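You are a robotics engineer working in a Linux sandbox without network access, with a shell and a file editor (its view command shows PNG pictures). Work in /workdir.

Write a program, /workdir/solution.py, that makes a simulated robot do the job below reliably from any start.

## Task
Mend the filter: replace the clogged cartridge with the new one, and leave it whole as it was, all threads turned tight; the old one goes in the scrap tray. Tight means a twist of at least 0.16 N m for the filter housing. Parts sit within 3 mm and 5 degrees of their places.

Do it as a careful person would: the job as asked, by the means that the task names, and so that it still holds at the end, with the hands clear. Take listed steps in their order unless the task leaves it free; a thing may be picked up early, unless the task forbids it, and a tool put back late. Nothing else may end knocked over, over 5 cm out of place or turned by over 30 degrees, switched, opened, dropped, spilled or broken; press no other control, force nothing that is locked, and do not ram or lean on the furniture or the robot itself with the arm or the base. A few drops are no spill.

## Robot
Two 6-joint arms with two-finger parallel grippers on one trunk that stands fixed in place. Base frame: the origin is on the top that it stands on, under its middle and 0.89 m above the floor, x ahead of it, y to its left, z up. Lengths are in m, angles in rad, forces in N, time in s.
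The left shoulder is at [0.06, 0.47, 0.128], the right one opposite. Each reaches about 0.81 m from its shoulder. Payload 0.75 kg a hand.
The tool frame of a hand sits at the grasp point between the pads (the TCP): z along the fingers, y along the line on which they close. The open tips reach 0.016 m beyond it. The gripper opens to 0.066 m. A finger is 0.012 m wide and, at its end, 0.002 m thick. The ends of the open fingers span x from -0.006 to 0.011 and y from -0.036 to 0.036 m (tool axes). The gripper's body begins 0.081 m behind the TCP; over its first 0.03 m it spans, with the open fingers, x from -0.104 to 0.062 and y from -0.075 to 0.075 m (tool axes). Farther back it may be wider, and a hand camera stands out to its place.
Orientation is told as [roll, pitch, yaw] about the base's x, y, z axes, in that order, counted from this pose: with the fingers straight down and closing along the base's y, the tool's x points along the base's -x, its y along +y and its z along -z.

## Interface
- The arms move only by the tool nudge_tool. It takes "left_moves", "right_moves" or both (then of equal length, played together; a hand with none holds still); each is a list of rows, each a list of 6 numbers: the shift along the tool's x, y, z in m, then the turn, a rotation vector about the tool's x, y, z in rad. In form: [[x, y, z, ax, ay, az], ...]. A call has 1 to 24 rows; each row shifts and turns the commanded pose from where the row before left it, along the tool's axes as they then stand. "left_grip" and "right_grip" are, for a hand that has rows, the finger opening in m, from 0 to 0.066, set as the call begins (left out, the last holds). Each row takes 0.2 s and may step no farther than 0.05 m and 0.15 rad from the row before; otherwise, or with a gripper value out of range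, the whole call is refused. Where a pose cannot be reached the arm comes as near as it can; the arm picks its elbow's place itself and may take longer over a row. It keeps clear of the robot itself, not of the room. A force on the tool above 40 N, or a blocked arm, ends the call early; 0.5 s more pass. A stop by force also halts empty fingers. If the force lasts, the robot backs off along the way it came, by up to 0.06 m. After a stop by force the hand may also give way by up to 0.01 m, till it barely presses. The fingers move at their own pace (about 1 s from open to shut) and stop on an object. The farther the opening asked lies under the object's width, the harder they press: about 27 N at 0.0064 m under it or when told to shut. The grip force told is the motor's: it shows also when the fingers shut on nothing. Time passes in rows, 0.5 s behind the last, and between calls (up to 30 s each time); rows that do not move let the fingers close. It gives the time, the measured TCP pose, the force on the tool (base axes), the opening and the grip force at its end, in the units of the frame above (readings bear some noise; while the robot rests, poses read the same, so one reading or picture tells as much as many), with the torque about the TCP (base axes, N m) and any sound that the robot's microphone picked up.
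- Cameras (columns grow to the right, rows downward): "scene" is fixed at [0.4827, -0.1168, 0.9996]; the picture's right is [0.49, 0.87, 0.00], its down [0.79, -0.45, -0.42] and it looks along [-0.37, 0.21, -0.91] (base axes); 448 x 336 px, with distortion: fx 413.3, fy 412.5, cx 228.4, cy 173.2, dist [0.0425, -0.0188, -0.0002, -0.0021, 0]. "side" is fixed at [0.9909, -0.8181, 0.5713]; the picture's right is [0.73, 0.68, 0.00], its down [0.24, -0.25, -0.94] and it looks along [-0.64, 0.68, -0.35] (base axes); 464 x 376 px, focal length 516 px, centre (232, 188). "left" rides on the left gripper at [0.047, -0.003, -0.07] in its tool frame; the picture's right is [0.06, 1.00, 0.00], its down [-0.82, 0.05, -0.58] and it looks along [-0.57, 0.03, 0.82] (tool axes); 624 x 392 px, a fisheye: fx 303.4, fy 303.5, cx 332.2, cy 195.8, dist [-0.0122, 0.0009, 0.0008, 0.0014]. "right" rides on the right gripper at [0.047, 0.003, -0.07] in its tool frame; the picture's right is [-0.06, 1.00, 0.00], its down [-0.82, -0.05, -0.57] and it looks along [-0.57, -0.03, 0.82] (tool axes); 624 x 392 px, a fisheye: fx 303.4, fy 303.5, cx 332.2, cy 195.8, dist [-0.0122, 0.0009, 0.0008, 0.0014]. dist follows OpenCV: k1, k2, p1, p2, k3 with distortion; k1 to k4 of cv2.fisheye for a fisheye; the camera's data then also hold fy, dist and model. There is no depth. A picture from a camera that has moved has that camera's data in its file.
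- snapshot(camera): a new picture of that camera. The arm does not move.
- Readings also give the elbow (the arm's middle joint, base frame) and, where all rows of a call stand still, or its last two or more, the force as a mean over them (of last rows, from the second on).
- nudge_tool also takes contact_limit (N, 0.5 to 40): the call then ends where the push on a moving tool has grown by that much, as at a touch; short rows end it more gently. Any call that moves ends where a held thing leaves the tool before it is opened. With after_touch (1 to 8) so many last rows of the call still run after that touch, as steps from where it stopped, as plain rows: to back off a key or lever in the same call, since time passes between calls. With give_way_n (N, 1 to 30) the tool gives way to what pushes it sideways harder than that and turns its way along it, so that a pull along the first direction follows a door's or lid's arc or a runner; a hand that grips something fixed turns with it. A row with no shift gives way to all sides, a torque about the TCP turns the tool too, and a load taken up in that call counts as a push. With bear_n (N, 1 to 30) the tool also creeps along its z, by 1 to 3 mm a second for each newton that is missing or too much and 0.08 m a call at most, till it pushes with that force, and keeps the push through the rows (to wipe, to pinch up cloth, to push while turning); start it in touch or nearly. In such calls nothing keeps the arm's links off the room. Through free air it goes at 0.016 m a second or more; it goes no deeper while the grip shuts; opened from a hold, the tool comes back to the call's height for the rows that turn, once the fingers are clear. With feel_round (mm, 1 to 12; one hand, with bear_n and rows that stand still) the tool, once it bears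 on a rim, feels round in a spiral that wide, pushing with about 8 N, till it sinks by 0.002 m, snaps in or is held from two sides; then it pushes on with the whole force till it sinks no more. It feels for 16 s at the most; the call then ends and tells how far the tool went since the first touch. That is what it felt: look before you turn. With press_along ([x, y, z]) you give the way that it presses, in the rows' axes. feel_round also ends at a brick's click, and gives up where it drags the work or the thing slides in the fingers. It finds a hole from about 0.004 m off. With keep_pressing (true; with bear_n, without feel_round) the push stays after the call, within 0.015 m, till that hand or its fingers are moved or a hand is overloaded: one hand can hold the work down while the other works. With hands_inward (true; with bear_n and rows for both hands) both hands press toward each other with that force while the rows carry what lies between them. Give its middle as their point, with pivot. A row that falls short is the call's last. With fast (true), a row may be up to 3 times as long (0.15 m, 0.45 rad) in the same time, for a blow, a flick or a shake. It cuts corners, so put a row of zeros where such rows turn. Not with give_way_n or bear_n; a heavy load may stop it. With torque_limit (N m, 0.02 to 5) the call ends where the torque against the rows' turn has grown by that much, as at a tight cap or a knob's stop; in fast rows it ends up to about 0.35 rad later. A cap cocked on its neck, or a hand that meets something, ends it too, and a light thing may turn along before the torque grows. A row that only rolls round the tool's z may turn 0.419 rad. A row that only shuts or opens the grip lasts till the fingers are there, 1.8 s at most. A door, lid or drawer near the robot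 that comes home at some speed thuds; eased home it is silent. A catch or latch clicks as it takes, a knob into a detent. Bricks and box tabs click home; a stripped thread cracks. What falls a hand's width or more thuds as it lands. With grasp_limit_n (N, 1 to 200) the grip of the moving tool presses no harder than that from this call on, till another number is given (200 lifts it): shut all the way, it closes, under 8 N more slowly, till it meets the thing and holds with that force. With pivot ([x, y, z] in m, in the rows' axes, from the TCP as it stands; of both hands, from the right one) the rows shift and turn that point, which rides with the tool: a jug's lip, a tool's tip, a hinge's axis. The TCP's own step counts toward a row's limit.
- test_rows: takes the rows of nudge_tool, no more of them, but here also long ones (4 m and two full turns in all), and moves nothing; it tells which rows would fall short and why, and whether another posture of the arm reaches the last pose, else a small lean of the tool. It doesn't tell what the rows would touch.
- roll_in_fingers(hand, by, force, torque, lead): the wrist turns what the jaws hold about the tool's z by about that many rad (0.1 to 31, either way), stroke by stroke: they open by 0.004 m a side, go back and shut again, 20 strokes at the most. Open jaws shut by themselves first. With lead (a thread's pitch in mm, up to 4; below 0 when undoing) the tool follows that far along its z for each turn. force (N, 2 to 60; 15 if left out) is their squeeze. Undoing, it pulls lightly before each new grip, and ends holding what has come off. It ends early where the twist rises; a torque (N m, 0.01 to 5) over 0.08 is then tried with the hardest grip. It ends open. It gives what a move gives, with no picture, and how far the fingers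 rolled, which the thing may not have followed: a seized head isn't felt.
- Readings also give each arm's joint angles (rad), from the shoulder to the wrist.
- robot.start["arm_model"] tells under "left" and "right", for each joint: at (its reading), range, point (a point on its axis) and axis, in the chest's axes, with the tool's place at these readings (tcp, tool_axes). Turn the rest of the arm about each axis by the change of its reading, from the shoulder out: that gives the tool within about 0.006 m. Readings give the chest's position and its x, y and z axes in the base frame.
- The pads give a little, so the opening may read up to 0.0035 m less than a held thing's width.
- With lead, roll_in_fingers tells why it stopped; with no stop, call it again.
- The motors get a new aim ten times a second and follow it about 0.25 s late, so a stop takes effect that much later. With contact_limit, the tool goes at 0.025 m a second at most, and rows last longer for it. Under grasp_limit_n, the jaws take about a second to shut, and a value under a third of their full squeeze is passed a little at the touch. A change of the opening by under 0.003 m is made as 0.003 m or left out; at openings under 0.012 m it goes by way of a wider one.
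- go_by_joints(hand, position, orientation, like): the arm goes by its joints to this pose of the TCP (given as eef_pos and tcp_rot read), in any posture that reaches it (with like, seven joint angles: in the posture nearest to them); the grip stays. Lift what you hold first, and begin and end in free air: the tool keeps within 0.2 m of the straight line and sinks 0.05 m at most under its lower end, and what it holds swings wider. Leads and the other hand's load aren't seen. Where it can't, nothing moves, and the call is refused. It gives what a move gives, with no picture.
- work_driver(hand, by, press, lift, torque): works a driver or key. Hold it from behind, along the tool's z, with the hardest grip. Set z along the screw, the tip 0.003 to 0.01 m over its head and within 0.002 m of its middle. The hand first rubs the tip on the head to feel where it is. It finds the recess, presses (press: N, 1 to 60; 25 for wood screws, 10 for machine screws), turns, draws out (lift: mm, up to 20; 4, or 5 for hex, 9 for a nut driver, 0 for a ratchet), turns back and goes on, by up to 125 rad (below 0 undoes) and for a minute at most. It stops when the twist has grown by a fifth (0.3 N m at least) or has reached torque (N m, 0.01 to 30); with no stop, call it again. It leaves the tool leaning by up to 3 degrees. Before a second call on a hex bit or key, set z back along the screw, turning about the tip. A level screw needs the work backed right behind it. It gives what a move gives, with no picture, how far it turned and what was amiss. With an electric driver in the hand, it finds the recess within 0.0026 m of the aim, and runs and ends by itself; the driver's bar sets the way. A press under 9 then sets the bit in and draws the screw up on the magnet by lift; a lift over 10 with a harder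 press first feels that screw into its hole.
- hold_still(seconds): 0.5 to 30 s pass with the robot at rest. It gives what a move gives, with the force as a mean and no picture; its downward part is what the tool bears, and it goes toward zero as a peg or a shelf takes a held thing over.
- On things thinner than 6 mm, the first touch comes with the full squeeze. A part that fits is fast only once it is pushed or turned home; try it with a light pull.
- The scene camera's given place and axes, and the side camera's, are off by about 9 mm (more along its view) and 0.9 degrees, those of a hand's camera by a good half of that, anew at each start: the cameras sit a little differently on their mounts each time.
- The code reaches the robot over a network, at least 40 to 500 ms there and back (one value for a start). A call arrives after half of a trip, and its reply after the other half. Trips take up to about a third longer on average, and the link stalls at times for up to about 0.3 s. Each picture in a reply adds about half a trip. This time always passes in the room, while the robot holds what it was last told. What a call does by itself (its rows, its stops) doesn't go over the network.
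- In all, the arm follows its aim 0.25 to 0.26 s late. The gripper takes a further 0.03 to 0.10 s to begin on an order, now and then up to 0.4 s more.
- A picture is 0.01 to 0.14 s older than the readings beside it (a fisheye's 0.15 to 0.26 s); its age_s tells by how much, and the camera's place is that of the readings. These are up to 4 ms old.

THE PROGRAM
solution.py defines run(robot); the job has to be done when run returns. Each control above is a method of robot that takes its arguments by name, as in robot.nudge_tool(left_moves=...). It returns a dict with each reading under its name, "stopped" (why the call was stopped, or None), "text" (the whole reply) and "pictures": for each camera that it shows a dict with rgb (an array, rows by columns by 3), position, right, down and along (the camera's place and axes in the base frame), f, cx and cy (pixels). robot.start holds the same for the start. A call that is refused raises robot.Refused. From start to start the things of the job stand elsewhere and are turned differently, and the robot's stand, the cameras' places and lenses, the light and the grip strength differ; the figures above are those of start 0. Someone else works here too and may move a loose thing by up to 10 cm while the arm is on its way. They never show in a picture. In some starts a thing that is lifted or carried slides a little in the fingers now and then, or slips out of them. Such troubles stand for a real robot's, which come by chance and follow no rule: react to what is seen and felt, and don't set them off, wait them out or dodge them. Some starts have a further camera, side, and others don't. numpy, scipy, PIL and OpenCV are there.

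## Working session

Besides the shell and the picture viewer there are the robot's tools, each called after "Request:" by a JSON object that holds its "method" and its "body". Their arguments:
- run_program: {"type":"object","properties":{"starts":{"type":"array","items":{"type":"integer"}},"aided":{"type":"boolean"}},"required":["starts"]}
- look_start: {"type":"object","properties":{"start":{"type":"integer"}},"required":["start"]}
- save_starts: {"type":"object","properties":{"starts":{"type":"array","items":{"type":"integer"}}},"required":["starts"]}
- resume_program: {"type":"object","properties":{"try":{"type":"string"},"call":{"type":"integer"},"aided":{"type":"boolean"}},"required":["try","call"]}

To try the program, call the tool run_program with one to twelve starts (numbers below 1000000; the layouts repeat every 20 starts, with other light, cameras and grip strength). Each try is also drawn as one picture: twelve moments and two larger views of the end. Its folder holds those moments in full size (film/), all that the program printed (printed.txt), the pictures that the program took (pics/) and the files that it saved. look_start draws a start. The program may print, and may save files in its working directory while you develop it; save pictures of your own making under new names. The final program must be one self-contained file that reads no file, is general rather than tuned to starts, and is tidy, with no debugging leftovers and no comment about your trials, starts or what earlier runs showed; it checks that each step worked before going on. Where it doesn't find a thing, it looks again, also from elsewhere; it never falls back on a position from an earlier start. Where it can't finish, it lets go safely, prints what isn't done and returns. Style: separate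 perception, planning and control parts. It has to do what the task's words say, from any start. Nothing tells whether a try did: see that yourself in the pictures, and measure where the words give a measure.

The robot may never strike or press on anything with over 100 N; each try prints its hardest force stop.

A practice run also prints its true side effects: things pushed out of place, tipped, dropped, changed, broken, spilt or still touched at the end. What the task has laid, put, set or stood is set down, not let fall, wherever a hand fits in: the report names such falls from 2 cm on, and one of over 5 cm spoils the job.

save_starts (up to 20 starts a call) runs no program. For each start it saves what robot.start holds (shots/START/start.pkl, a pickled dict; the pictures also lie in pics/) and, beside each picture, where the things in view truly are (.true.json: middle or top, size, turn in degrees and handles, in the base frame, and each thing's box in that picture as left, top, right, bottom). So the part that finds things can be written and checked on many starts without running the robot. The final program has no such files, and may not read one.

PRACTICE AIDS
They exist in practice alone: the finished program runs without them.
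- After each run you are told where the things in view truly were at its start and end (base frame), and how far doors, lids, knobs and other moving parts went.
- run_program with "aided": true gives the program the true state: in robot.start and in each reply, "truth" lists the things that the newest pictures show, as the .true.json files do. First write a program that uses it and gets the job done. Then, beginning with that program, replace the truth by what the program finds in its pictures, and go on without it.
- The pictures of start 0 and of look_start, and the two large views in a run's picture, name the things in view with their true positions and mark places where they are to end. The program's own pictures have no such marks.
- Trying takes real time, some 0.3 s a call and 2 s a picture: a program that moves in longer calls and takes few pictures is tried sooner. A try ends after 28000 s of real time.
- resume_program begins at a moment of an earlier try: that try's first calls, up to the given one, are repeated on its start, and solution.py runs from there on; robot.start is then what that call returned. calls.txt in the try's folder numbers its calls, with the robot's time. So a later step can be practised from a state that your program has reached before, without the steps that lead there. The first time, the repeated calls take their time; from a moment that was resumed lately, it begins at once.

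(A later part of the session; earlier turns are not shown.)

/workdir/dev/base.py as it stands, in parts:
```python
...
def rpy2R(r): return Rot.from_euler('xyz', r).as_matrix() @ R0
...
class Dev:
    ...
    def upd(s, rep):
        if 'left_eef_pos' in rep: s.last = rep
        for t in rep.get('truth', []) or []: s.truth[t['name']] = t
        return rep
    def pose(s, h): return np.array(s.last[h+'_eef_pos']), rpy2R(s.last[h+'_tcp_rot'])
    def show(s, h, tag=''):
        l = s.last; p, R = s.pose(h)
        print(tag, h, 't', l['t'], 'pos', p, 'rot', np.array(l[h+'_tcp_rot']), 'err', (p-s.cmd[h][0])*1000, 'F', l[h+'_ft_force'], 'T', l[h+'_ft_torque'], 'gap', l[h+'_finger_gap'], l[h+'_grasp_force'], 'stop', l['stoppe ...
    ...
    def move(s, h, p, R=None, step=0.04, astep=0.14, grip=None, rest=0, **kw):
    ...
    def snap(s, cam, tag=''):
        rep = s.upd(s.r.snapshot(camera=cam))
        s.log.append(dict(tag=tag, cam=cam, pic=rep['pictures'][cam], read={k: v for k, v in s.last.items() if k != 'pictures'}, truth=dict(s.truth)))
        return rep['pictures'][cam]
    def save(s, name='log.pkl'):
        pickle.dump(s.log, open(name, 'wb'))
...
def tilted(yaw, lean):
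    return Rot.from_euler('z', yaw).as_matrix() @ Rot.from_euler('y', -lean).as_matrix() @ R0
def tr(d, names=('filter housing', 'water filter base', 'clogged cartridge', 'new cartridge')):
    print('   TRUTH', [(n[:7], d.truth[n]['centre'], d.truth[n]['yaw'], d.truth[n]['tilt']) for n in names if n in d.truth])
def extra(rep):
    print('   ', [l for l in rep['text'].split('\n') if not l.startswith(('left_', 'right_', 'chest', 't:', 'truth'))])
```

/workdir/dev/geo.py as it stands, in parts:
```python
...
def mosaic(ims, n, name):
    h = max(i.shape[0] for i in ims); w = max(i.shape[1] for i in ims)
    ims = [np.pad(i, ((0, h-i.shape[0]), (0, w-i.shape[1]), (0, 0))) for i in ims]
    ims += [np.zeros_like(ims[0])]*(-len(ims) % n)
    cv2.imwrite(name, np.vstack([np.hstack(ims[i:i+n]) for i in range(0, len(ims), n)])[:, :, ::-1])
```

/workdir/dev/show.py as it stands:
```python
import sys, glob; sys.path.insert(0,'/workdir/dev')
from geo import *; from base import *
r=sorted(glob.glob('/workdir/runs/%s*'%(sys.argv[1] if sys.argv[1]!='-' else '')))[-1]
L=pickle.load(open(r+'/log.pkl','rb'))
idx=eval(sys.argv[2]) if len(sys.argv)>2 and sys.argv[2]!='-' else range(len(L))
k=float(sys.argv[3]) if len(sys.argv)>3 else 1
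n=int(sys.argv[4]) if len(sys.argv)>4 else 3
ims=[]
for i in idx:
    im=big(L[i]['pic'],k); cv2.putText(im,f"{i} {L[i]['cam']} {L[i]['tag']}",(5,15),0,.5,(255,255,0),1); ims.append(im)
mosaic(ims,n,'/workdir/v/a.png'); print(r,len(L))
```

View /workdir/v/a.png

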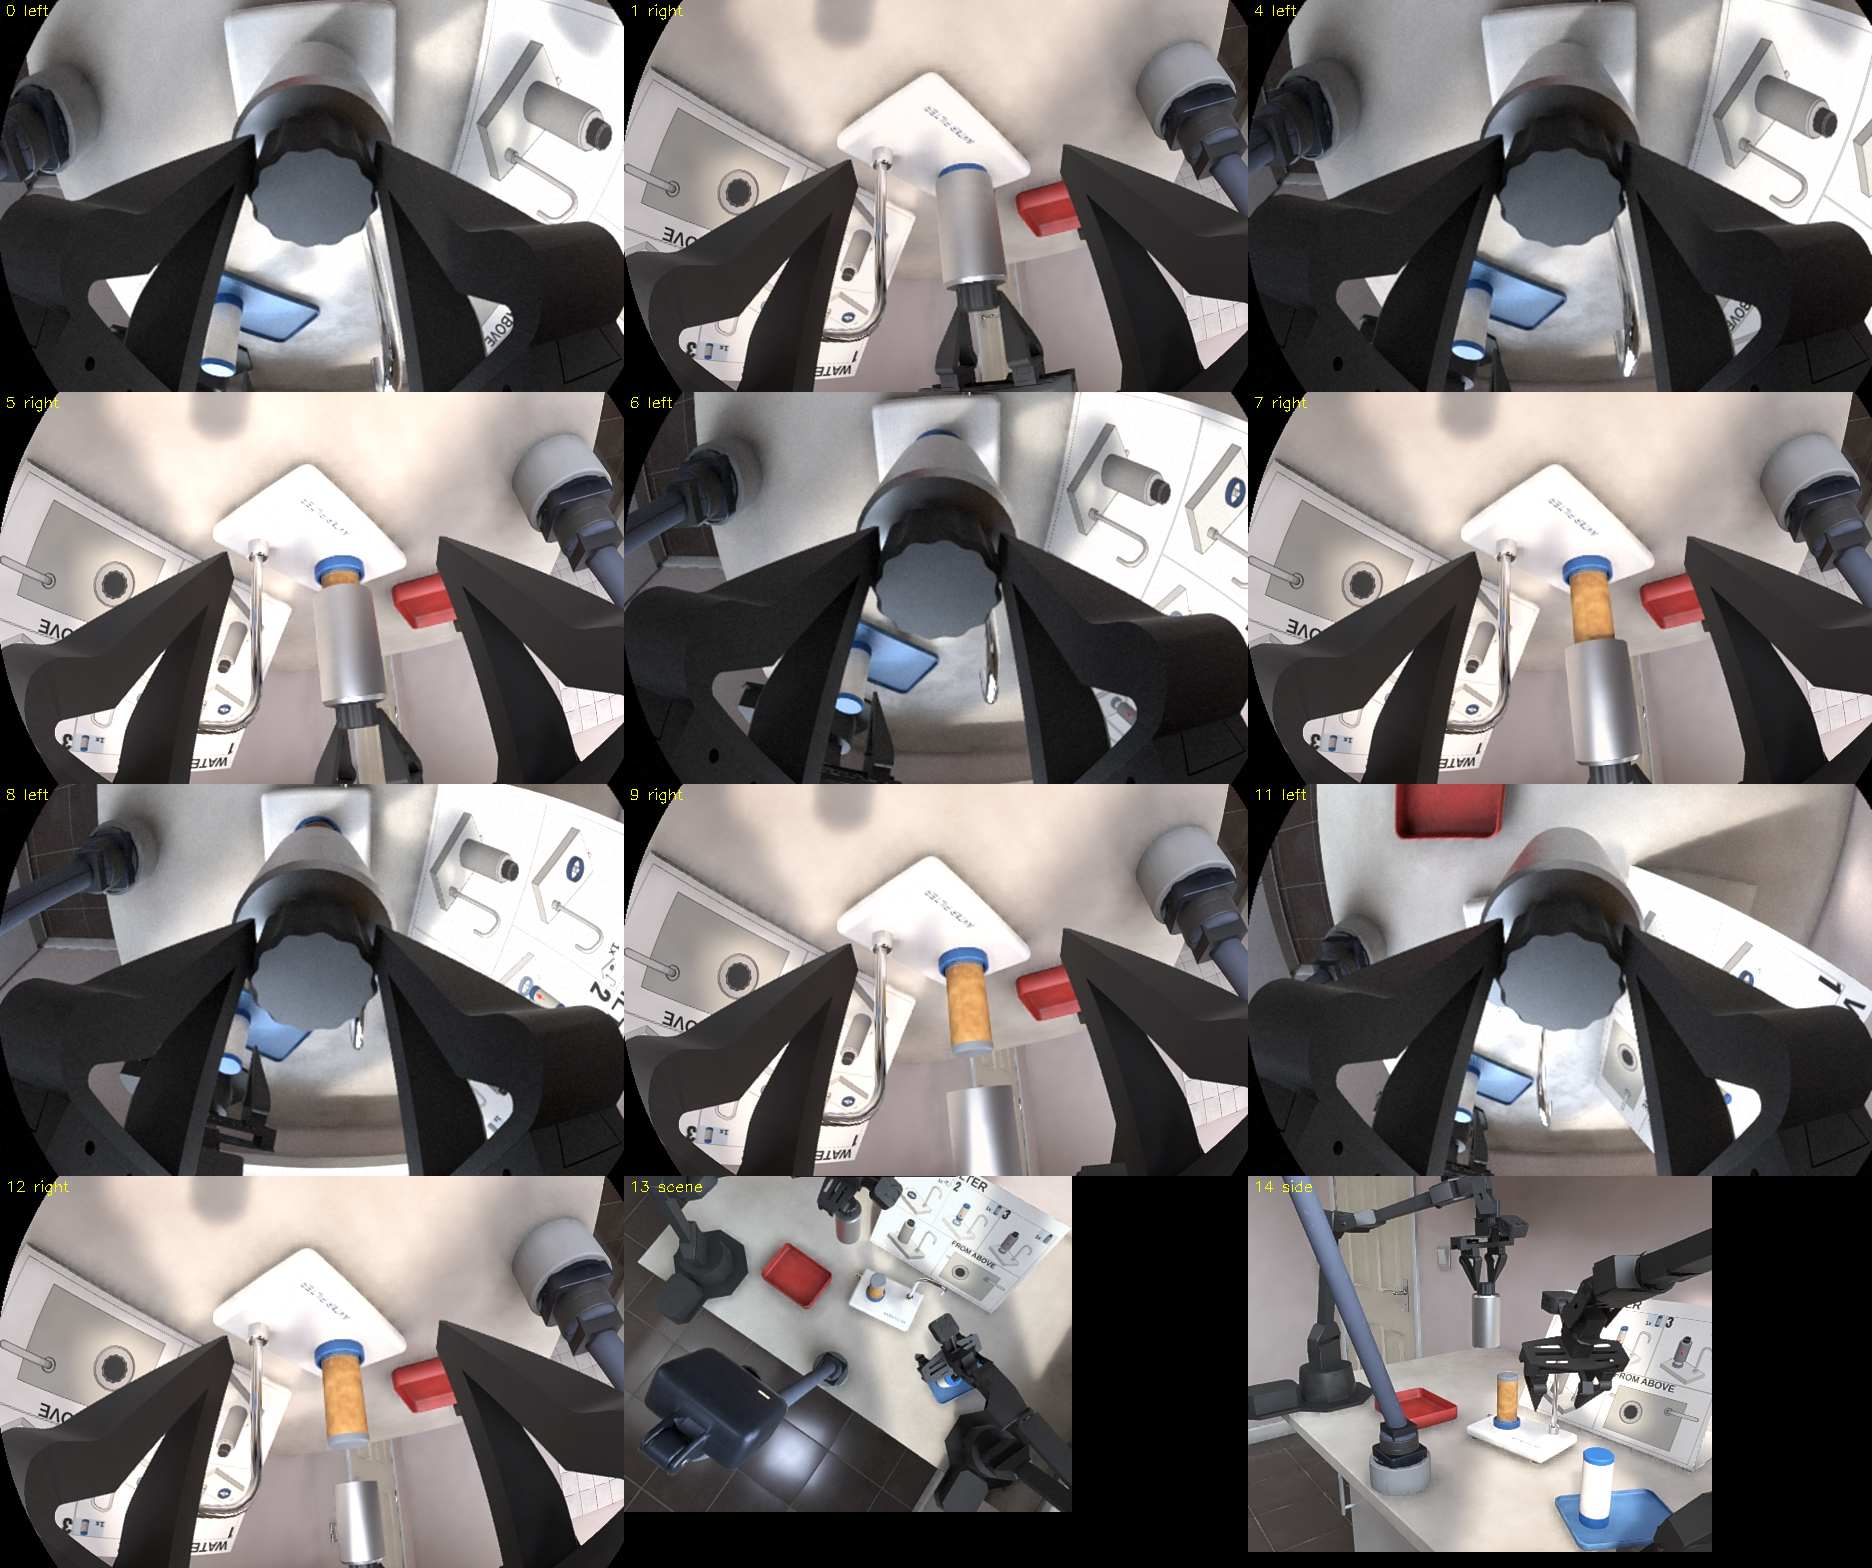

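```bash
cd /workdir; tail -1 runs/008_start8/calls.txt; cat > dev/e3.py <<'EOF'
def run(robot):
    d = Dev(robot); h = 'left'
    def nd(rows, show=True, **kw):
        rep = d.upd(robot.nudge_tool(**{h+'_moves': rows}, **kw))
        if show: d.show(h); extra(rep)
        return rep
    Z = [0.]*6
    nd([[0, 0, 0.035, 0, 0, 0]]*4)
    nd([[0, 0, 0.003, 0, 0, 0]]*12, contact_limit=4)
    d.snap('scene'); tr(d)
    nd([Z], left_grip=0.066)
    nd([[0, 0, -0.02, 0, 0, 0]]*2); d.snap(h)
    nd([[0, 0, -0.02, 0, 0, 0]]*3); d.snap(h); tr(d)
    d.cmd[h] = d.pose(h)
    d.move(h, [0.252, 0.04, 0.24]); d.snap(h)
    d.move(h, [0.252, 0.035, 0.17]); d.snap(h); d.snap('right')
    d.save()
EOF
cat dev/base.py dev/e3.py > solution.py
```

```text
135 175.8 s snapshot
```

Request:
{"method": "resume_program", "body": {"try": "008_start8", "call": 135, "aided": true}}

```text
start 8: the program ran to its end; ended at 192 s after 13 calls; force stops 0; side effects: none; picture: runs/009_start8/film.png
truly, at the start (base frame, m): water filter base middle [0.262, -0.024, 0.098], turned -82.0 degrees; new cartridge middle [0.155, -0.275, 0.057], turned -120.0 degrees; filter housing middle [0.255, 0.022, 0.093], turned -82.0 degrees; scrap top [0.171, 0.239, 0.004], turned -92.0 degrees; water filter leaflet middle [0.492, -0.077, 0.133], turned -88.0 degrees; blue saucer tray middle [0.188, -0.294, 0.006], turned -120.0 degrees; scrap tray middle [0.171, 0.239, 0.015], turned -92.0 degrees
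truly, at the end (base frame, m): water filter base middle [0.262, -0.024, 0.098], turned -82.0 degrees; new cartridge middle [0.155, -0.275, 0.057], turned -120.0 degrees; filter housing middle [0.308, 0.151, 0.068], turned 69.0 degrees; clogged cartridge middle [0.255, 0.022, 0.078], turned -82.0 degrees; scrap top [0.171, 0.239, 0.004], turned -92.0 degrees; blue saucer tray middle [0.188, -0.294, 0.006], turned -120.0 degrees; water filter leaflet middle [0.492, -0.077, 0.133], turned -88.0 degrees; scrap tray middle [0.171, 0.239, 0.015], turned -92.0 degrees
 left t 177.7 pos [0.3033 0.1618 0.1659] rot [ 0.005 -0.019 -1.576] err [   0.6    1.9 -130. ] F [1.1, -2.0, 1.0] T [0.04, -0.02, 0.09] gap 0.0384 24.7 stop None
    ["left joints allow a turn about the tool's z of: [2.269, -3.665]"]
 left t 180.9 pos [0.3036 0.1611 0.1378] rot [ 0.007 -0.023 -1.574] err [   0.9    1.2 -158.1] F [-1.3, 1.3, -1.2] T [-0.14, -0.04, 0.04] gap 0.0384 24.4 stop stopped in row 12 (left hand): the force on the tool changed by as much as was asked; the commanded pose now lies on the row's line, as far along as the tool got
    ["left joints allow a turn about the tool's z of: [2.269, -3.665]", "stopped in row 12 (left hand): the force on the tool changed by as much as was asked; the commanded pose now lies on the row's line, as far along as the tool got"]
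   TRUTH [('filter ', [0.307, 0.152, 0.069], 69.0, 1), ('water f', [0.262, -0.024, 0.098], -82.0, 0), ('clogged', [0.255, 0.022, 0.078], -82.0, 0), ('new car', [0.155, -0.275, 0.057], -120.0, 0)]
 left t 182.9 pos [0.3025 0.1623 0.1378] rot [ 0.002 -0.016 -1.574] err [  -0.2    2.4 -158.1] F [-3.8, 4.2, -1.8] T [-0.03, -0.1, -0.01] gap 0.0661 0.0 stop None
    ["left joints allow a turn about the tool's z of: [2.269, -3.665]"]
 left t 184.2 pos [0.303  0.162  0.1686] rot [-0.01  -0.002 -1.574] err [   0.3    2.1 -127.3] F [0.4, 0.7, -4.9] T [-0.02, -0.06, -0.02] gap 0.0661 0.1 stop None
    ["left joints allow a turn about the tool's z of: [2.269, -3.665]"]
 left t 186.5 pos [0.3022 0.1631 0.2295] rot [-0.01  -0.002 -1.574] err [ -0.5   3.2 -66.4] F [0.6, 0.4, -3.7] T [-0.02, -0.07, -0.08] gap 0.0661 0.0 stop None
    ["left joints allow a turn about the tool's z of: [2.269, -3.665]"]
   TRUTH [('filter ', [0.308, 0.151, 0.068], 69.0, 0), ('water f', [0.262, -0.024, 0.098], -82.0, 0), ('clogged', [0.255, 0.022, 0.078], -82.0, 0), ('new car', [0.155, -0.275, 0.057], -120.0, 0)]
move left t 188.8 pos [0.251  0.0431 0.2503] rot [ 0.002 -0.012 -1.58 ] err [-1.   3.1 10.3] F [-4.4, 10.9, -6.4] T [-0.02, 0.07, -0.09] gap 0.0661 0.0 stop None
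move left t 190.7 pos [0.2548 0.0343 0.1772] rot [ 0.002 -0.011 -1.574] err [ 2.8 -0.7  7.2] F [4.6, -7.7, 3.0] T [0.07, 0.09, -0.04] gap 0.0661 0.2 stop None
```

```bash
cd /workdir; python3 dev/show.py -
```

```text
/workdir/runs/009_start8 6
```

View /workdir/v/a.png

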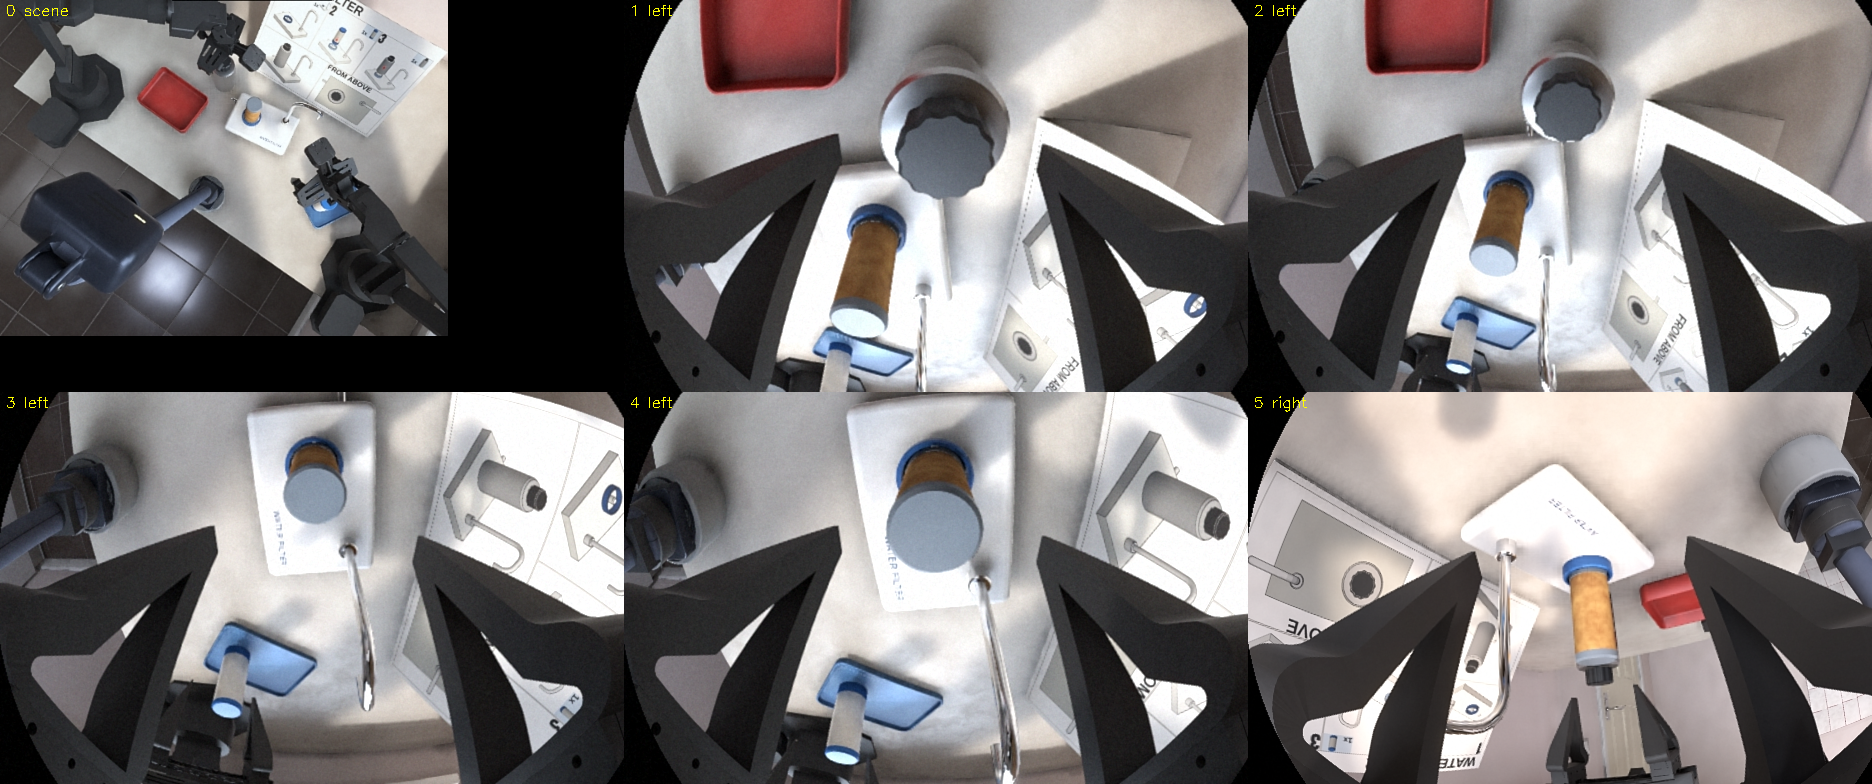

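```bash
cd /workdir; tail -1 runs/009_start8/calls.txt; cat > dev/e3.py <<'EOF'
def run(robot):
    d = Dev(robot); h = 'left'
    def nd(rows, show=True, **kw):
        rep = d.upd(robot.nudge_tool(**{h+'_moves': rows}, **kw))
        if show: d.show(h)
        return rep
    Z = [0.]*6
    nd([[-0.0005, 0, 0.011, 0, 0, 0]]*5); d.snap(h)
    nd([Z], left_grip=0.0); d.snap(h); d.snap('right'); tr(d)
    for i in range(5):
        nd([[0, 0, -0.002, 0, 0, 0]]*3); d.snap('right'); tr(d)
    nd([[0, 0, -0.02, 0, 0, 0]]*2); d.snap(h); d.snap('right')
    nd([[0.02, 0, 0, 0, 0, 0]]*2); d.snap(h);
    nd([[0.02, -0.02, -0.015, 0, 0, 0]]*4); d.snap(h)
    d.move('right', [0.22, -0.07, 0.2], tilted(1.2, 0.1)); d.snap('right')
    d.save()
EOF
cat dev/base.py dev/e3.py > solution.py
```

```text
148 191.6 s snapshot
```

Request:
{"method": "resume_program", "body": {"try": "009_start8", "call": 148, "aided": true}}

```text
start 8: the program ran to its end; ended at 217 s after 24 calls; force stops 0; side effects: wf old is still touched; picture: runs/010_start8/film.png
truly, at the start (base frame, m): water filter base middle [0.262, -0.024, 0.098], turned -82.0 degrees; new cartridge middle [0.155, -0.275, 0.057], turned -120.0 degrees; filter housing middle [0.255, 0.022, 0.093], turned -82.0 degrees; scrap top [0.171, 0.239, 0.004], turned -92.0 degrees; water filter leaflet middle [0.492, -0.077, 0.133], turned -88.0 degrees; blue saucer tray middle [0.188, -0.294, 0.006], turned -120.0 degrees; scrap tray middle [0.171, 0.239, 0.015], turned -92.0 degrees
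truly, at the end (base frame, m): water filter base middle [0.262, -0.024, 0.098], turned -82.0 degrees; new cartridge middle [0.155, -0.275, 0.057], turned -120.0 degrees; filter housing middle [0.308, 0.151, 0.068], turned 69.0 degrees; clogged cartridge middle [0.181, 0.142, 0.204], turned -82.0 degrees; scrap top [0.171, 0.239, 0.004], turned -92.0 degrees; scrap tray middle [0.171, 0.239, 0.015], turned -92.0 degrees; water filter leaflet middle [0.492, -0.077, 0.133], turned -88.0 degrees; blue saucer tray middle [0.188, -0.294, 0.006], turned -120.0 degrees
022, 0.078], -82.0, 0), ('new car', [0.155, -0.275, 0.057], -120.0, 0)]
 left t 198.8 pos [0.2541 0.0336 0.1269] rot [ 0.007 -0.01  -1.575] err [ -0.7  -0.8 -50.2] F [-4.5, 10.1, -3.4] T [-0.11, 0.05, -0.05] gap 0.0403 24.6 stop None
   TRUTH [('filter ', [0.308, 0.151, 0.068], 69.0, 0), ('water f', [0.262, -0.024, 0.098], -82.0, 0), ('clogged', [0.255, 0.023, 0.079], -83.0, 1), ('new car', [0.155, -0.275, 0.057], -120.0, 0)]
 left t 201.0 pos [0.2539 0.034  0.1315] rot [ 0.005 -0.005 -1.575] err [ -0.9  -0.4 -45.6] F [-2.7, 8.8, -5.3] T [-0.15, -0.01, -0.05] gap 0.0403 24.8 stop None
   TRUTH [('filter ', [0.308, 0.151, 0.068], 69.0, 0), ('water f', [0.262, -0.024, 0.098], -82.0, 0), ('clogged', [0.255, 0.024, 0.083], -83.0, 1), ('new car', [0.155, -0.275, 0.057], -120.0, 0)]
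 left t 203.1 pos [0.2539 0.0345 0.1349] rot [ 0.003 -0.002 -1.574] err [ -0.9   0.1 -42.2] F [-2.1, 5.9, -4.5] T [-0.11, -0.01, -0.04] gap 0.0399 24.5 stop None
   TRUTH [('filter ', [0.308, 0.151, 0.068], 69.0, 0), ('water f', [0.262, -0.024, 0.098], -82.0, 0), ('clogged', [0.255, 0.024, 0.086], -83.0, 2), ('new car', [0.155, -0.275, 0.057], -120.0, 0)]
 left t 205.2 pos [0.2534 0.0353 0.1398] rot [ 0.002  0.005 -1.574] err [ -1.4   0.9 -37.3] F [-1.7, 4.1, -5.8] T [-0.05, -0.05, -0.06] gap 0.0399 24.5 stop None
   TRUTH [('filter ', [0.308, 0.151, 0.068], 69.0, 0), ('water f', [0.262, -0.024, 0.098], -82.0, 0), ('clogged', [0.254, 0.025, 0.091], -83.0, 2), ('new car', [0.155, -0.275, 0.057], -120.0, 0)]
 left t 207.3 pos [0.2543 0.0334 0.1478] rot [ 0.003  0.002 -1.574] err [ -0.5  -1.  -29.3] F [-2.1, 6.4, -4.8] T [-0.04, -0.06, -0.04] gap 0.0399 24.0 stop None
   TRUTH [('filter ', [0.308, 0.151, 0.068], 69.0, 0), ('water f', [0.262, -0.024, 0.098], -82.0, 0), ('clogged', [0.255, 0.023, 0.099], -83.0, 2), ('new car', [0.155, -0.275, 0.057], -120.0, 0)]
 left t 209.3 pos [0.2536 0.035  0.1802] rot [-0.001  0.012 -1.573] err [-1.2  0.6  3.1] F [-0.1, -0.1, -5.2] T [-0.04, 0.02, -0.04] gap 0.0399 24.0 stop None
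 left t 211.7 pos [0.2542 0.07   0.1868] rot [ 0.003  0.    -1.573] err [-0.6 35.6  9.7] F [4.9, -11.6, 1.9] T [0.09, 0.0, 0.09] gap 0.0399 23.6 stop None
 left t 214.0 pos [0.1779 0.1521 0.2515] rot [ 0.009 -0.012 -1.574] err [-76.9 117.7  74.4] F [4.3, -6.7, 2.5] T [-0.08, 0.06, -0.1] gap 0.0399 24.5 stop None
move right t 216.2 pos [ 0.2198 -0.0715  0.1994] rot [ 0.    -0.1    1.202] err [-0.2 -1.5 -0.6] F [-3.3, -7.0, -3.7] T [-0.01, 0.04, 0.03] gap 0.0661 0.0 stop None
```

```bash
cd /workdir; python3 dev/show.py - "[1,2,7,8,9,10,11,12]"
```

```text
/workdir/runs/010_start8 13
```

View /workdir/v/a.png

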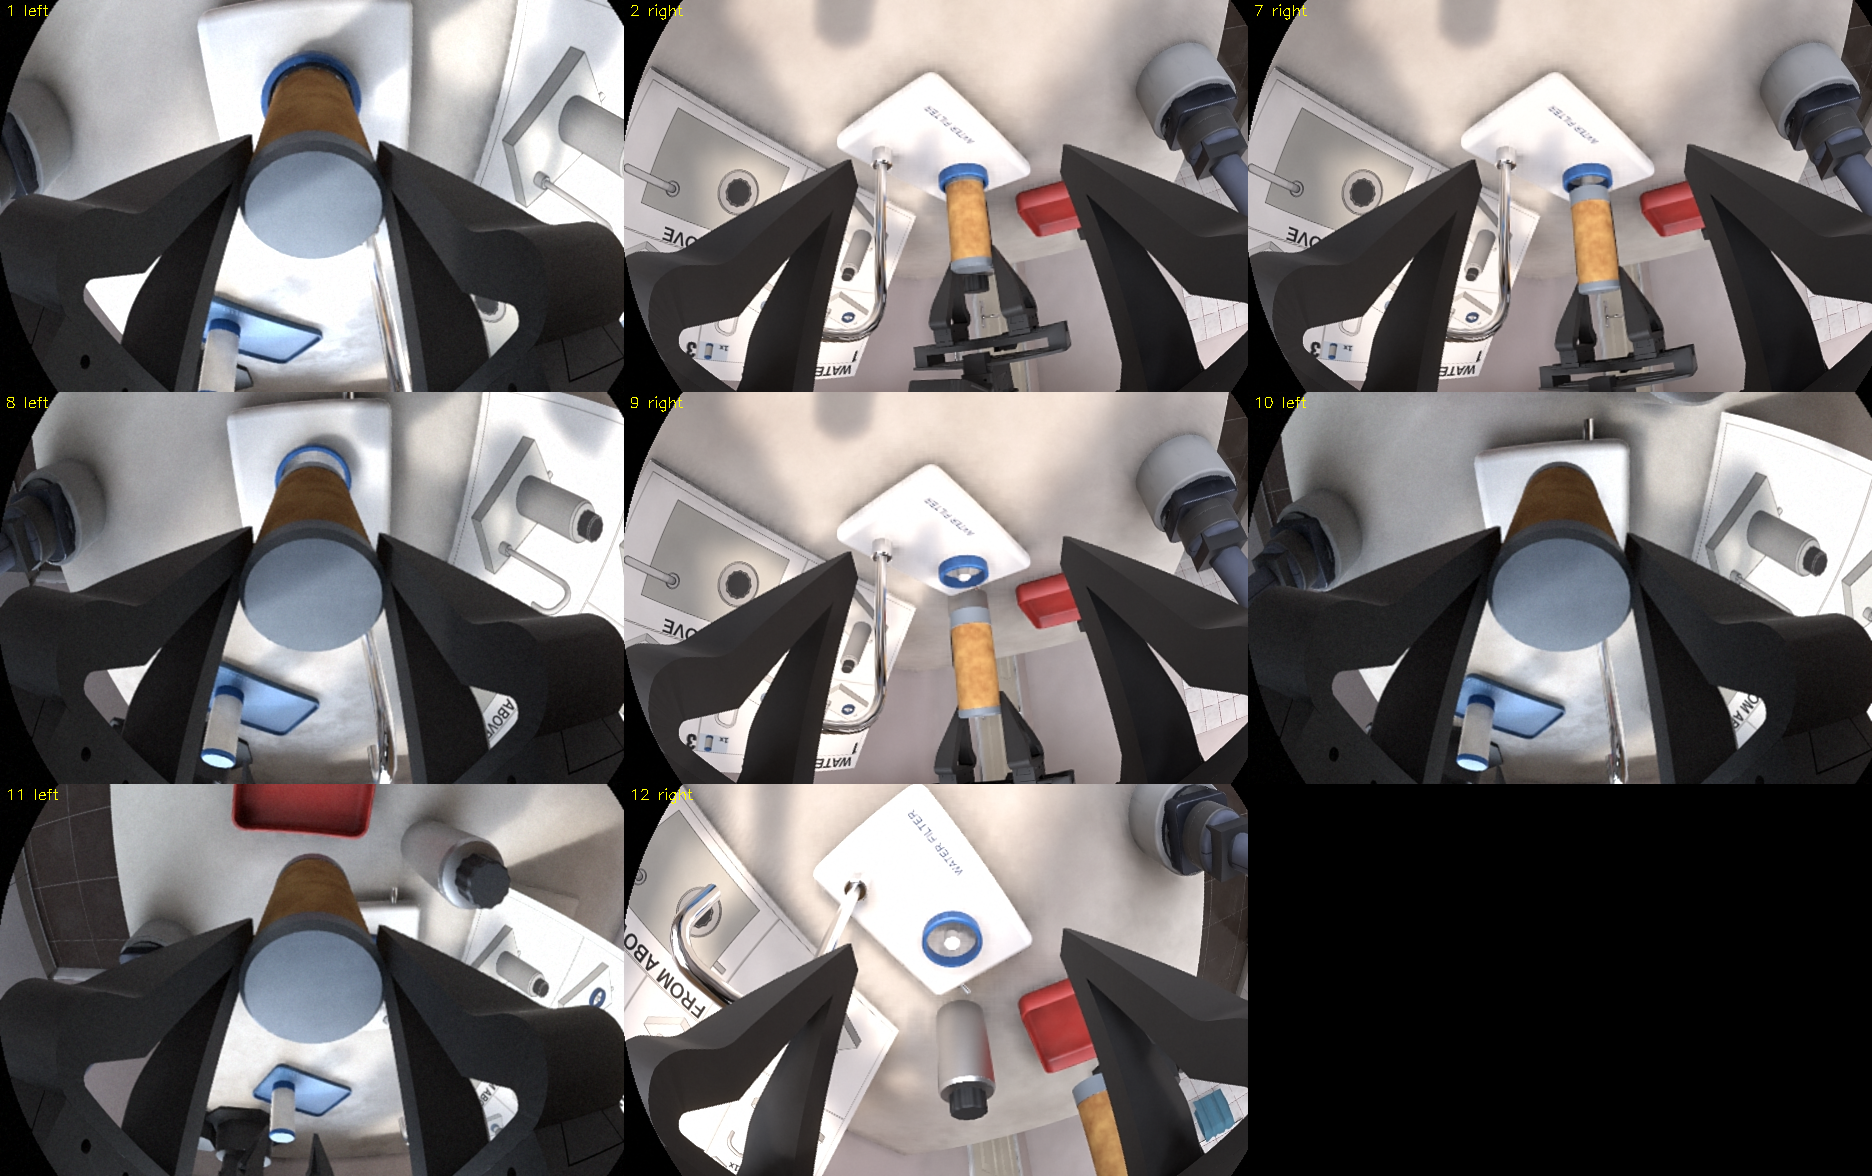

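```bash
cd /workdir; cat > dev/e4.py <<'EOF'
def run(robot):
    d = Dev(robot); log = []
    P = {'left': np.array([0.2, 0.15, 0.27]), 'right': np.array([0.2, -0.15, 0.27])}
    RR = {'left': rpy2R([0, 0, -0.3]), 'right': rpy2R([0, 0, 0.3])}
    for h in P: d.move(h, d.cmd[h][0]+[0,0,0.03]); d.move(h, P[h], RR[h])
    def step(v, n=1, rest=0, w=(0,0,0)):
        kw = {}
        for h in P:
            R = d.cmd[h][1]; vv = np.array(v)*([1, 1, 1] if h == 'left' else [1, -1, 1])/1000
            kw[h+'_moves'] = [[*map(float, R.T@vv/n), *(np.array(w)/n)]]*n+[[0.]*6]*rest
            d.cmd[h] = (d.cmd[h][0]+vv, R@Rot.from_rotvec(w).as_matrix())
        rep = d.upd(robot.nudge_tool(**kw))
        log.append((v, dict(d.cmd), {k: v for k, v in rep.items() if k != 'pictures'}))
        print(v, w, rep['t'], *[(h, np.round((d.pose(h)[0]-d.cmd[h][0])*1000, 1), np.round(Rot.from_matrix(d.pose(h)[1]@d.cmd[h][1].T).as_rotvec()*1000)) for h in P])
    for ax in range(3):
        for s in (1, -1):
            v = [0, 0, 0]; v[ax] = 2*s
            for i in range(7): step(list(v))
    for i in range(4): step([0, 0, 0], rest=10)
    for v in ([0,0,20],[0,0,-20],[0,20,0],[0,-20,0],[20,0,0],[-20,0,0]):
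        step(v); step([0,0,0]); step([0,0,0], rest=10)
    pickle.dump((robot.start['arm_model'], log), open('ctl.pkl', 'wb'))
EOF
cat dev/base.py dev/e4.py > solution.py
```

```text
(no output)
```

Request:
{"method": "run_program", "body": {"starts": [8]}}

```text
start 8: the program ran to its end; ended at 96 s after 68 calls; force stops 0; side effects: none; picture: runs/011_start8/film.png
truly, at the start (base frame, m): water filter base middle [0.262, -0.024, 0.098], turned -82.0 degrees; new cartridge middle [0.155, -0.275, 0.057], turned -120.0 degrees; filter housing middle [0.255, 0.022, 0.093], turned -82.0 degrees; scrap top [0.171, 0.239, 0.004], turned -92.0 degrees; water filter leaflet middle [0.492, -0.077, 0.133], turned -88.0 degrees; blue saucer tray middle [0.188, -0.294, 0.006], turned -120.0 degrees; scrap tray middle [0.171, 0.239, 0.015], turned -92.0 degrees
truly, at the end (base frame, m): water filter base middle [0.262, -0.024, 0.098], turned -82.0 degrees; new cartridge middle [0.155, -0.275, 0.057], turned -120.0 degrees; filter housing middle [0.255, 0.022, 0.093], turned -82.0 degrees; scrap top [0.171, 0.239, 0.004], turned -92.0 degrees; scrap tray middle [0.171, 0.239, 0.015], turned -92.0 degrees; blue saucer tray middle [0.188, -0.294, 0.006], turned -120.0 degrees; water filter leaflet middle [0.492, -0.077, 0.133], turned -88.0 degrees
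 -5.,  2.]))
[0, 0, 0] (0, 0, 0) 66.1 ('left', array([-0.8,  2.8, -1. ]), array([ 1., -7.,  2.])) ('right', array([-0.5, -2.6, -1.3]), array([-3., -4.,  2.]))
[0, 0, 0] (0, 0, 0) 69.3 ('left', array([-0.7,  2.4, -0.7]), array([ 0., -6.,  2.])) ('right', array([-0.5, -2.2, -1. ]), array([-0., -5.,  2.]))
[0, 0, -20] (0, 0, 0) 70.4 ('left', array([ 0.3,  0. , -1.8]), array([ 4., -5.,  0.])) ('right', array([ 0.7,  0.1, -0.2]), array([-3., -5., -0.]))
[0, 0, 0] (0, 0, 0) 71.4 ('left', array([ 0. , -0.1, -2.4]), array([ 4., -5.,  0.])) ('right', array([ 0.8,  0.1, -1.1]), array([-3., -5.,  2.]))
[0, 0, 0] (0, 0, 0) 74.6 ('left', array([-0.2,  0.1, -2.6]), array([ 4., -5.,  0.])) ('right', array([ 0.7, -0.2, -1.3]), array([-5., -4.,  2.]))
[0, 20, 0] (0, 0, 0) 75.7 ('left', array([-1.4, -3. , -2.1]), array([ 4., -5.,  0.])) ('right', array([-1.4,  2.6, -2.1]), array([-4., -3., -0.]))
[0, 0, 0] (0, 0, 0) 76.7 ('left', array([-1.7, -2.1, -2.5]), array([ 4., -3.,  0.])) ('right', array([-1.5,  2.3, -2.5]), array([-4., -3., -0.]))
[0, 0, 0] (0, 0, 0) 79.8 ('left', array([-1.7, -1.7, -2.6]), array([ 6., -4.,  0.])) ('right', array([-1.3,  2.2, -2.5]), array([-4., -3., -0.]))
[0, -20, 0] (0, 0, 0) 80.8 ('left', array([ 0.1,  3.7, -0.1]), array([ 2., -5.,  2.])) ('right', array([-1.3, -4.2, -3.3]), array([-3., -4.,  2.]))
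[0, 0, 0] (0, 0, 0) 82.0 ('left', array([ 0.2,  3.1, -0.3]), array([ 2., -5.,  2.])) ('right', array([-1.2, -3.8, -3.1]), array([-2., -4., -0.]))
[0, 0, 0] (0, 0, 0) 85.1 ('left', array([0.2, 2.7, 0. ]), array([ 1., -6.,  2.])) ('right', array([-1.2, -3.6, -2.6]), array([-0., -3.,  2.]))
[20, 0, 0] (0, 0, 0) 86.2 ('left', array([-1.7,  1. , -0.2]), array([ 2., -5.,  4.])) ('right', array([-2.9, -1.9, -1.8]), array([-3., -4., -1.]))
[0, 0, 0] (0, 0, 0) 87.2 ('left', array([-1.4,  0.7,  0. ]), array([ 1., -6.,  2.])) ('right', array([-2.7, -1.6, -1.6]), array([-0., -5., -0.]))
[0, 0, 0] (0, 0, 0) 90.4 ('left', array([-1.1,  0.5,  0.5]), array([ 0., -5.,  2.])) ('right', array([-2.5, -1.4, -1.3]), array([-0., -5., -0.]))
[-20, 0, 0] (0, 0, 0) 91.5 ('left', array([ 3.7, -2.5, -3. ]), array([ 6., -4.,  0.])) ('right', array([ 2.2,  0.7, -3.4]), array([-7., -2.,  2.]))
[0, 0, 0] (0, 0, 0) 92.6 ('left', array([ 3.5, -2.2, -3.1]), array([ 6., -4.,  0.])) ('right', array([ 2. ,  0.5, -3.5]), array([-7., -2.,  2.]))
[0, 0, 0] (0, 0, 0) 95.7 ('left', array([ 3.3, -2. , -3.2]), array([ 6., -4.,  0.])) ('right', array([ 1.9,  0.3, -3.5]), array([-7., -2.,  2.]))
```

```bash
cd /workdir; tail -n +5 runs/011_start8/printed.txt | sed -e 's/array//g; s/(0, 0, 0)//; s/[()]//g' | cut -c1-150
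```

```text
[2, 0, 0]  6.4 'left', [-0.7, -0.3, -2.4], [ 5., -4.,  3.] 'right', [-3.3,  1.2, -1.9], [-5., -1.,  2.]
[2, 0, 0]  7.5 'left', [-2.3, -0.1, -2.4], [ 4., -3.,  0.] 'right', [-3.4,  0.4, -1.8], [-5., -1.,  2.]
[2, 0, 0]  8.7 'left', [-3.3,  0.9, -2.3], [ 7., -2.,  0.] 'right', [-2.5, -0.9, -1.6], [-5., -1.,  2.]
[2, 0, 0]  9.7 'left', [-3. ,  1.7, -1.3], [ 4., -3.,  0.] 'right', [-3.2, -1.5, -1.6], [-5., -1.,  2.]
[2, 0, 0]  10.8 'left', [-3.8,  1.7, -0.5], [ 2., -4., -2.] 'right', [-3.4, -1.9, -1.5], [-3., -3.,  2.]
[2, 0, 0]  11.9 'left', [-3.3,  1.6,  0.8], [ 1., -4.,  0.] 'right', [-3.5, -2.4, -1.5], [-3., -3.,  2.]
[2, 0, 0]  13.0 'left', [-3.9,  1.3, -0.2], [ 3., -3.,  0.] 'right', [-2.8, -1.6, -0.7], [-1., -3.,  2.]
[-2, 0, 0]  14.1 'left', [-1.8,  1.2, -0.1], [ 3., -5.,  0.] 'right', [-0.7, -1.5, -0.7], [-1., -3.,  2.]
[-2, 0, 0]  15.2 'left', [0.2, 1.1, 0. ], [ 3., -5.,  0.] 'right', [ 1.4, -1.4, -0.6], [ 1., -4.,  0.]
[-2, 0, 0]  16.2 'left', [ 1. ,  0.6, -0.1], [ 3., -5.,  2.] 'right', [ 1. , -0.2, -0.7], [ 1., -4.,  0.]
[-2, 0, 0]  17.4 'left', [ 0.6, -0.5,  0. ], [ 3., -5.,  2.] 'right', [ 1.3,  0.7, -0.6], [ 1., -4.,  0.]
[-2, 0, 0]  18.4 'left', [-0. , -1.2, -0.7], [ 3., -5.,  2.] 'right', [ 1.8,  0.8, -1.5], [-2., -3., -0.]
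[-2, 0, 0]  19.6 'left', [ 1.3, -1.3, -2.1], [ 4., -2.,  3.] 'right', [ 2.2,  1.2, -1.7], [-2., -3., -0.]
[-2, 0, 0]  20.7 'left', [ 2.3, -0.9, -1.2], [ 3., -5.,  2.] 'right', [ 2.5,  1.2, -2.2], [-5., -1.,  0.]
[0, 2, 0]  21.7 'left', [ 0.8, -0.4, -1.3], [ 4., -3.,  2.] 'right', [ 1.6,  1.7, -1.3], [-2., -3., -0.]
[0, 2, 0]  22.9 'left', [ 0.5, -1.2, -0.8], [ 4., -3.,  2.] 'right', [ 0.9,  1.7, -2.4], [-5., -1.,  0.]
[0, 2, 0]  23.9 'left', [-0.4, -1.1, -1.4], [ 6., -4.,  1.] 'right', [ 0.1,  2.4, -2.4], [-5., -1.,  0.]
[0, 2, 0]  25.0 'left', [-0.8, -2.1, -1.3], [ 4., -3.,  2.] 'right', [-0.9,  1.8, -2.2], [-5., -1.,  2.]
[0, 2, 0]  26.1 'left', [-1.6, -2.2, -1.2], [ 4., -3.,  2.] 'right', [-1.5,  2.2, -2. ], [-5., -1.,  2.]
[0, 2, 0]  27.2 'left', [-2.1, -2.7, -1.2], [ 4., -3.,  0.] 'right', [-1. ,  2.9, -2. ], [-5., -1.,  2.]
[0, 2, 0]  28.3 'left', [-1.7, -2.1, -1. ], [ 3., -5.,  0.] 'right', [-0.2,  2.8, -2.5], [-5., -1.,  2.]
[0, -2, 0]  29.5 'left', [-1.7,  0. , -1.1], [ 3., -5.,  0.] 'right', [-0.2,  0.7, -2.6], [-5., -1.,  2.]
[0, -2, 0]  30.6 'left', [-1.7,  2.1, -1.1], [ 3., -5.,  0.] 'right', [-0.2, -1.5, -1.8], [-5., -1.,  2.]
[0, -2, 0]  31.7 'left', [-1.5,  3.7, -1.1], [ 3., -5.,  0.] 'right', [-0.5, -2.9, -1.2], [-3., -3., -0.]
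[0, -2, 0]  32.8 'left', [-1.1,  4.4, -0.9], [ 3., -5.,  0.] 'right', [ 0.5, -2.7, -1. ], [-1., -3., -0.]
[0, -2, 0]  33.9 'left', [-0.1,  4.1, -0.6], [ 3., -5.,  2.] 'right', [ 0.3, -2.5, -1.1], [-1., -3., -0.]
[0, -2, 0]  35.1 'left', [-0.3,  3.7, -1.3], [ 4., -5.,  2.] 'right', [ 0.3, -3. , -0.8], [-1., -3., -0.]
[0, -2, 0]  36.2 'left', [ 0.4,  3.3, -1.6], [ 3., -5.,  3.] 'right', [ 0.4, -3.1, -0.5], [-1., -3., -0.]
[0, 0, 2]  37.3 'left', [ 0.2,  2.7, -0.6], [ 2., -4.,  1.] 'right', [ 0.2, -3.1, -1.3], [-1., -3., -0.]
[0, 0, 2]  38.4 'left', [ 0.3,  2.6, -1.2], [ 1., -6.,  1.] 'right', [ 0.1, -3.2, -1.2], [-1., -3., -0.]
[0, 0, 2]  39.5 'left', [ 0.2,  2.6, -0.3], [ 2., -4.,  1.] 'right', [ 0.2, -2.9, -0.7], [-3., -4., -0.]
[0, 0, 2]  40.6 'left', [-0.1,  3. , -1.2], [ 4., -3.,  1.] 'right', [ 0.3, -2.3, -0.3], [-1., -3., -0.]
[0, 0, 2]  41.6 'left', [-0.1,  2.8, -0.9], [ 2., -4.,  1.] 'right', [-0.1, -2.3, -1.1], [-1., -3., -0.]
[0, 0, 2]  42.8 'left', [ 0.2,  2.6, -0.5], [ 1., -6.,  1.] 'right', [ 0. , -2.3, -1.1], [-3., -4., -0.]
[0, 0, 2]  43.9 'left', [-0.1,  3. , -2. ], [ 4., -4.,  1.] 'right', [ 0. , -2.6, -1. ], [-3., -4., -0.]
[0, 0, -2]  45.0 'left', [0.2, 2.2, 0.2], [ 0., -5.,  1.] 'right', [-0.1, -2.1,  1.1], [ 1., -5.,  0.]
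[0, 0, -2]  46.0 'left', [0.5, 1. , 2.2], [-6., -6.,  2.] 'right', [ 0.7, -0.6,  2.8], [ 6., -8.,  1.]
[0, 0, -2]  47.2 'left', [0.6, 0.9, 1.7], [-4., -7.,  2.] 'right', [ 0.9, -0.1,  3.1], [ 8., -8.,  1.]
[0, 0, -2]  48.2 'left', [0.6, 0.6, 1.7], [-4., -7.,  2.] 'right', [0.8, 0. , 2.7], [ 6., -8.,  1.]
[0, 0, -2]  49.3 'left', [0.7, 0.5, 1.5], [-3., -9.,  2.] 'right', [1. , 0. , 1.7], [ 6., -8.,  1.]
[0, 0, -2]  50.4 'left', [ 0.8, -0.1,  1.2], [-4., -8.,  2.] 'right', [1.1, 0.3, 1.6], [ 4., -6.,  1.]
[0, 0, -2]  51.5 'left', [ 0.9, -0.1,  1.4], [-4., -8.,  2.] 'right', [1.2, 0.3, 0.6], [ 2., -7., -0.]
[0, 0, 0]  54.6 'left', [0.7, 0. , 1. ], [-2., -7.,  2.] 'right', [1.1, 0.2, 0.2], [ 1., -5.,  0.]
[0, 0, 0]  57.7 'left', [ 0.4, -0.1,  0.7], [-2., -7.,  2.] 'right', [0.7, 0.2, 0. ], [ 1., -5.,  0.]
[0, 0, 0]  60.8 'left', [0.3, 0. , 0.5], [-0., -7.,  0.] 'right', [ 0.6,  0.1, -0.2], [-0., -5., -0.]
[0, 0, 0]  63.9 'left', [0.2, 0.1, 0.3], [-0., -7.,  0.] 'right', [ 0.5,  0. , -0.3], [-0., -5.,  2.]
[0, 0, 20]  65.1 'left', [-0.9,  2.8, -1.6], [ 1., -7.,  2.] 'right', [-0.5, -2.7, -1.7], [-0., -5.,  2.]
[0, 0, 0]  66.1 'left', [-0.8,  2.8, -1. ], [ 1., -7.,  2.] 'right', [-0.5, -2.6, -1.3], [-3., -4.,  2.]
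[0, 0, 0]  69.3 'left', [-0.7,  2.4, -0.7], [ 0., -6.,  2.] 'right', [-0.5, -2.2, -1. ], [-0., -5.,  2.]
[0, 0, -20]  70.4 'left', [ 0.3,  0. , -1.8], [ 4., -5.,  0.] 'right', [ 0.7,  0.1, -0.2], [-3., -5., -0.]
[0, 0, 0]  71.4 'left', [ 0. , -0.1, -2.4], [ 4., -5.,  0.] 'right', [ 0.8,  0.1, -1.1], [-3., -5.,  2.]
[0, 0, 0]  74.6 'left', [-0.2,  0.1, -2.6], [ 4., -5.,  0.] 'right', [ 0.7, -0.2, -1.3], [-5., -4.,  2.]
[0, 20, 0]  75.7 'left', [-1.4, -3. , -2.1], [ 4., -5.,  0.] 'right', [-1.4,  2.6, -2.1], [-4., -3., -0.]
[0, 0, 0]  76.7 'left', [-1.7, -2.1, -2.5], [ 4., -3.,  0.] 'right', [-1.5,  2.3, -2.5], [-4., -3., -0.]
[0, 0, 0]  79.8 'left', [-1.7, -1.7, -2.6], [ 6., -4.,  0.] 'right', [-1.3,  2.2, -2.5], [-4., -3., -0.]
[0, -20, 0]  80.8 'left', [ 0.1,  3.7, -0.1], [ 2., -5.,  2.] 'right', [-1.3, -4.2, -3.3], [-3., -4.,  2.]
[0, 0, 0]  82.0 'left', [ 0.2,  3.1, -0.3], [ 2., -5.,  2.] 'right', [-1.2, -3.8, -3.1], [-2., -4., -0.]
[0, 0, 0]  85.1 'left', [0.2, 2.7, 0. ], [ 1., -6.,  2.] 'right', [-1.2, -3.6, -2.6], [-0., -3.,  2.]
[20, 0, 0]  86.2 'left', [-1.7,  1. , -0.2], [ 2., -5.,  4.] 'right', [-2.9, -1.9, -1.8], [-3., -4., -1.]
[0, 0, 0]  87.2 'left', [-1.4,  0.7,  0. ], [ 1., -6.,  2.] 'right', [-2.7, -1.6, -1.6], [-0., -5., -0.]
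[0, 0, 0]  90.4 'left', [-1.1,  0.5,  0.5], [ 0., -5.,  2.] 'right', [-2.5, -1.4, -1.3], [-0., -5., -0.]
[-20, 0, 0]  91.5 'left', [ 3.7, -2.5, -3. ], [ 6., -4.,  0.] 'right', [ 2.2,  0.7, -3.4], [-7., -2.,  2.]
[0, 0, 0]  92.6 'left', [ 3.5, -2.2, -3.1], [ 6., -4.,  0.] 'right', [ 2. ,  0.5, -3.5], [-7., -2.,  2.]
[0, 0, 0]  95.7 'left', [ 3.3, -2. , -3.2], [ 6., -4.,  0.] 'right', [ 1.9,  0.3, -3.5], [-7., -2.,  2.]
```

```bash
cd /workdir; python3 -c "
import sys; sys.path.insert(0,'dev')
from geo import *; from base import *
def crop(run,i,c,w,k):
    L=pickle.load(open(f'runs/{run}/log.pkl','rb')); im=L[i]['pic']['rgb']
    x,y=c; return cv2.resize(im[max(0,y-w):y+w,x-w:x+w],(620,620),interpolation=cv2.INTER_CUBIC)
mosaic([crop('010_start8',12,(328,155),50,6),crop('010_start8',9,(342,200),60,6),crop('010_start8',8,(312,110),80,6),crop('004_start8',0,(340,230),75,6),crop('004_start8',1,(305,125),95,6),crop('002_start8',5,(304,210),100,6)],3,'v/a.png')
"
```

```text
(no output)
```

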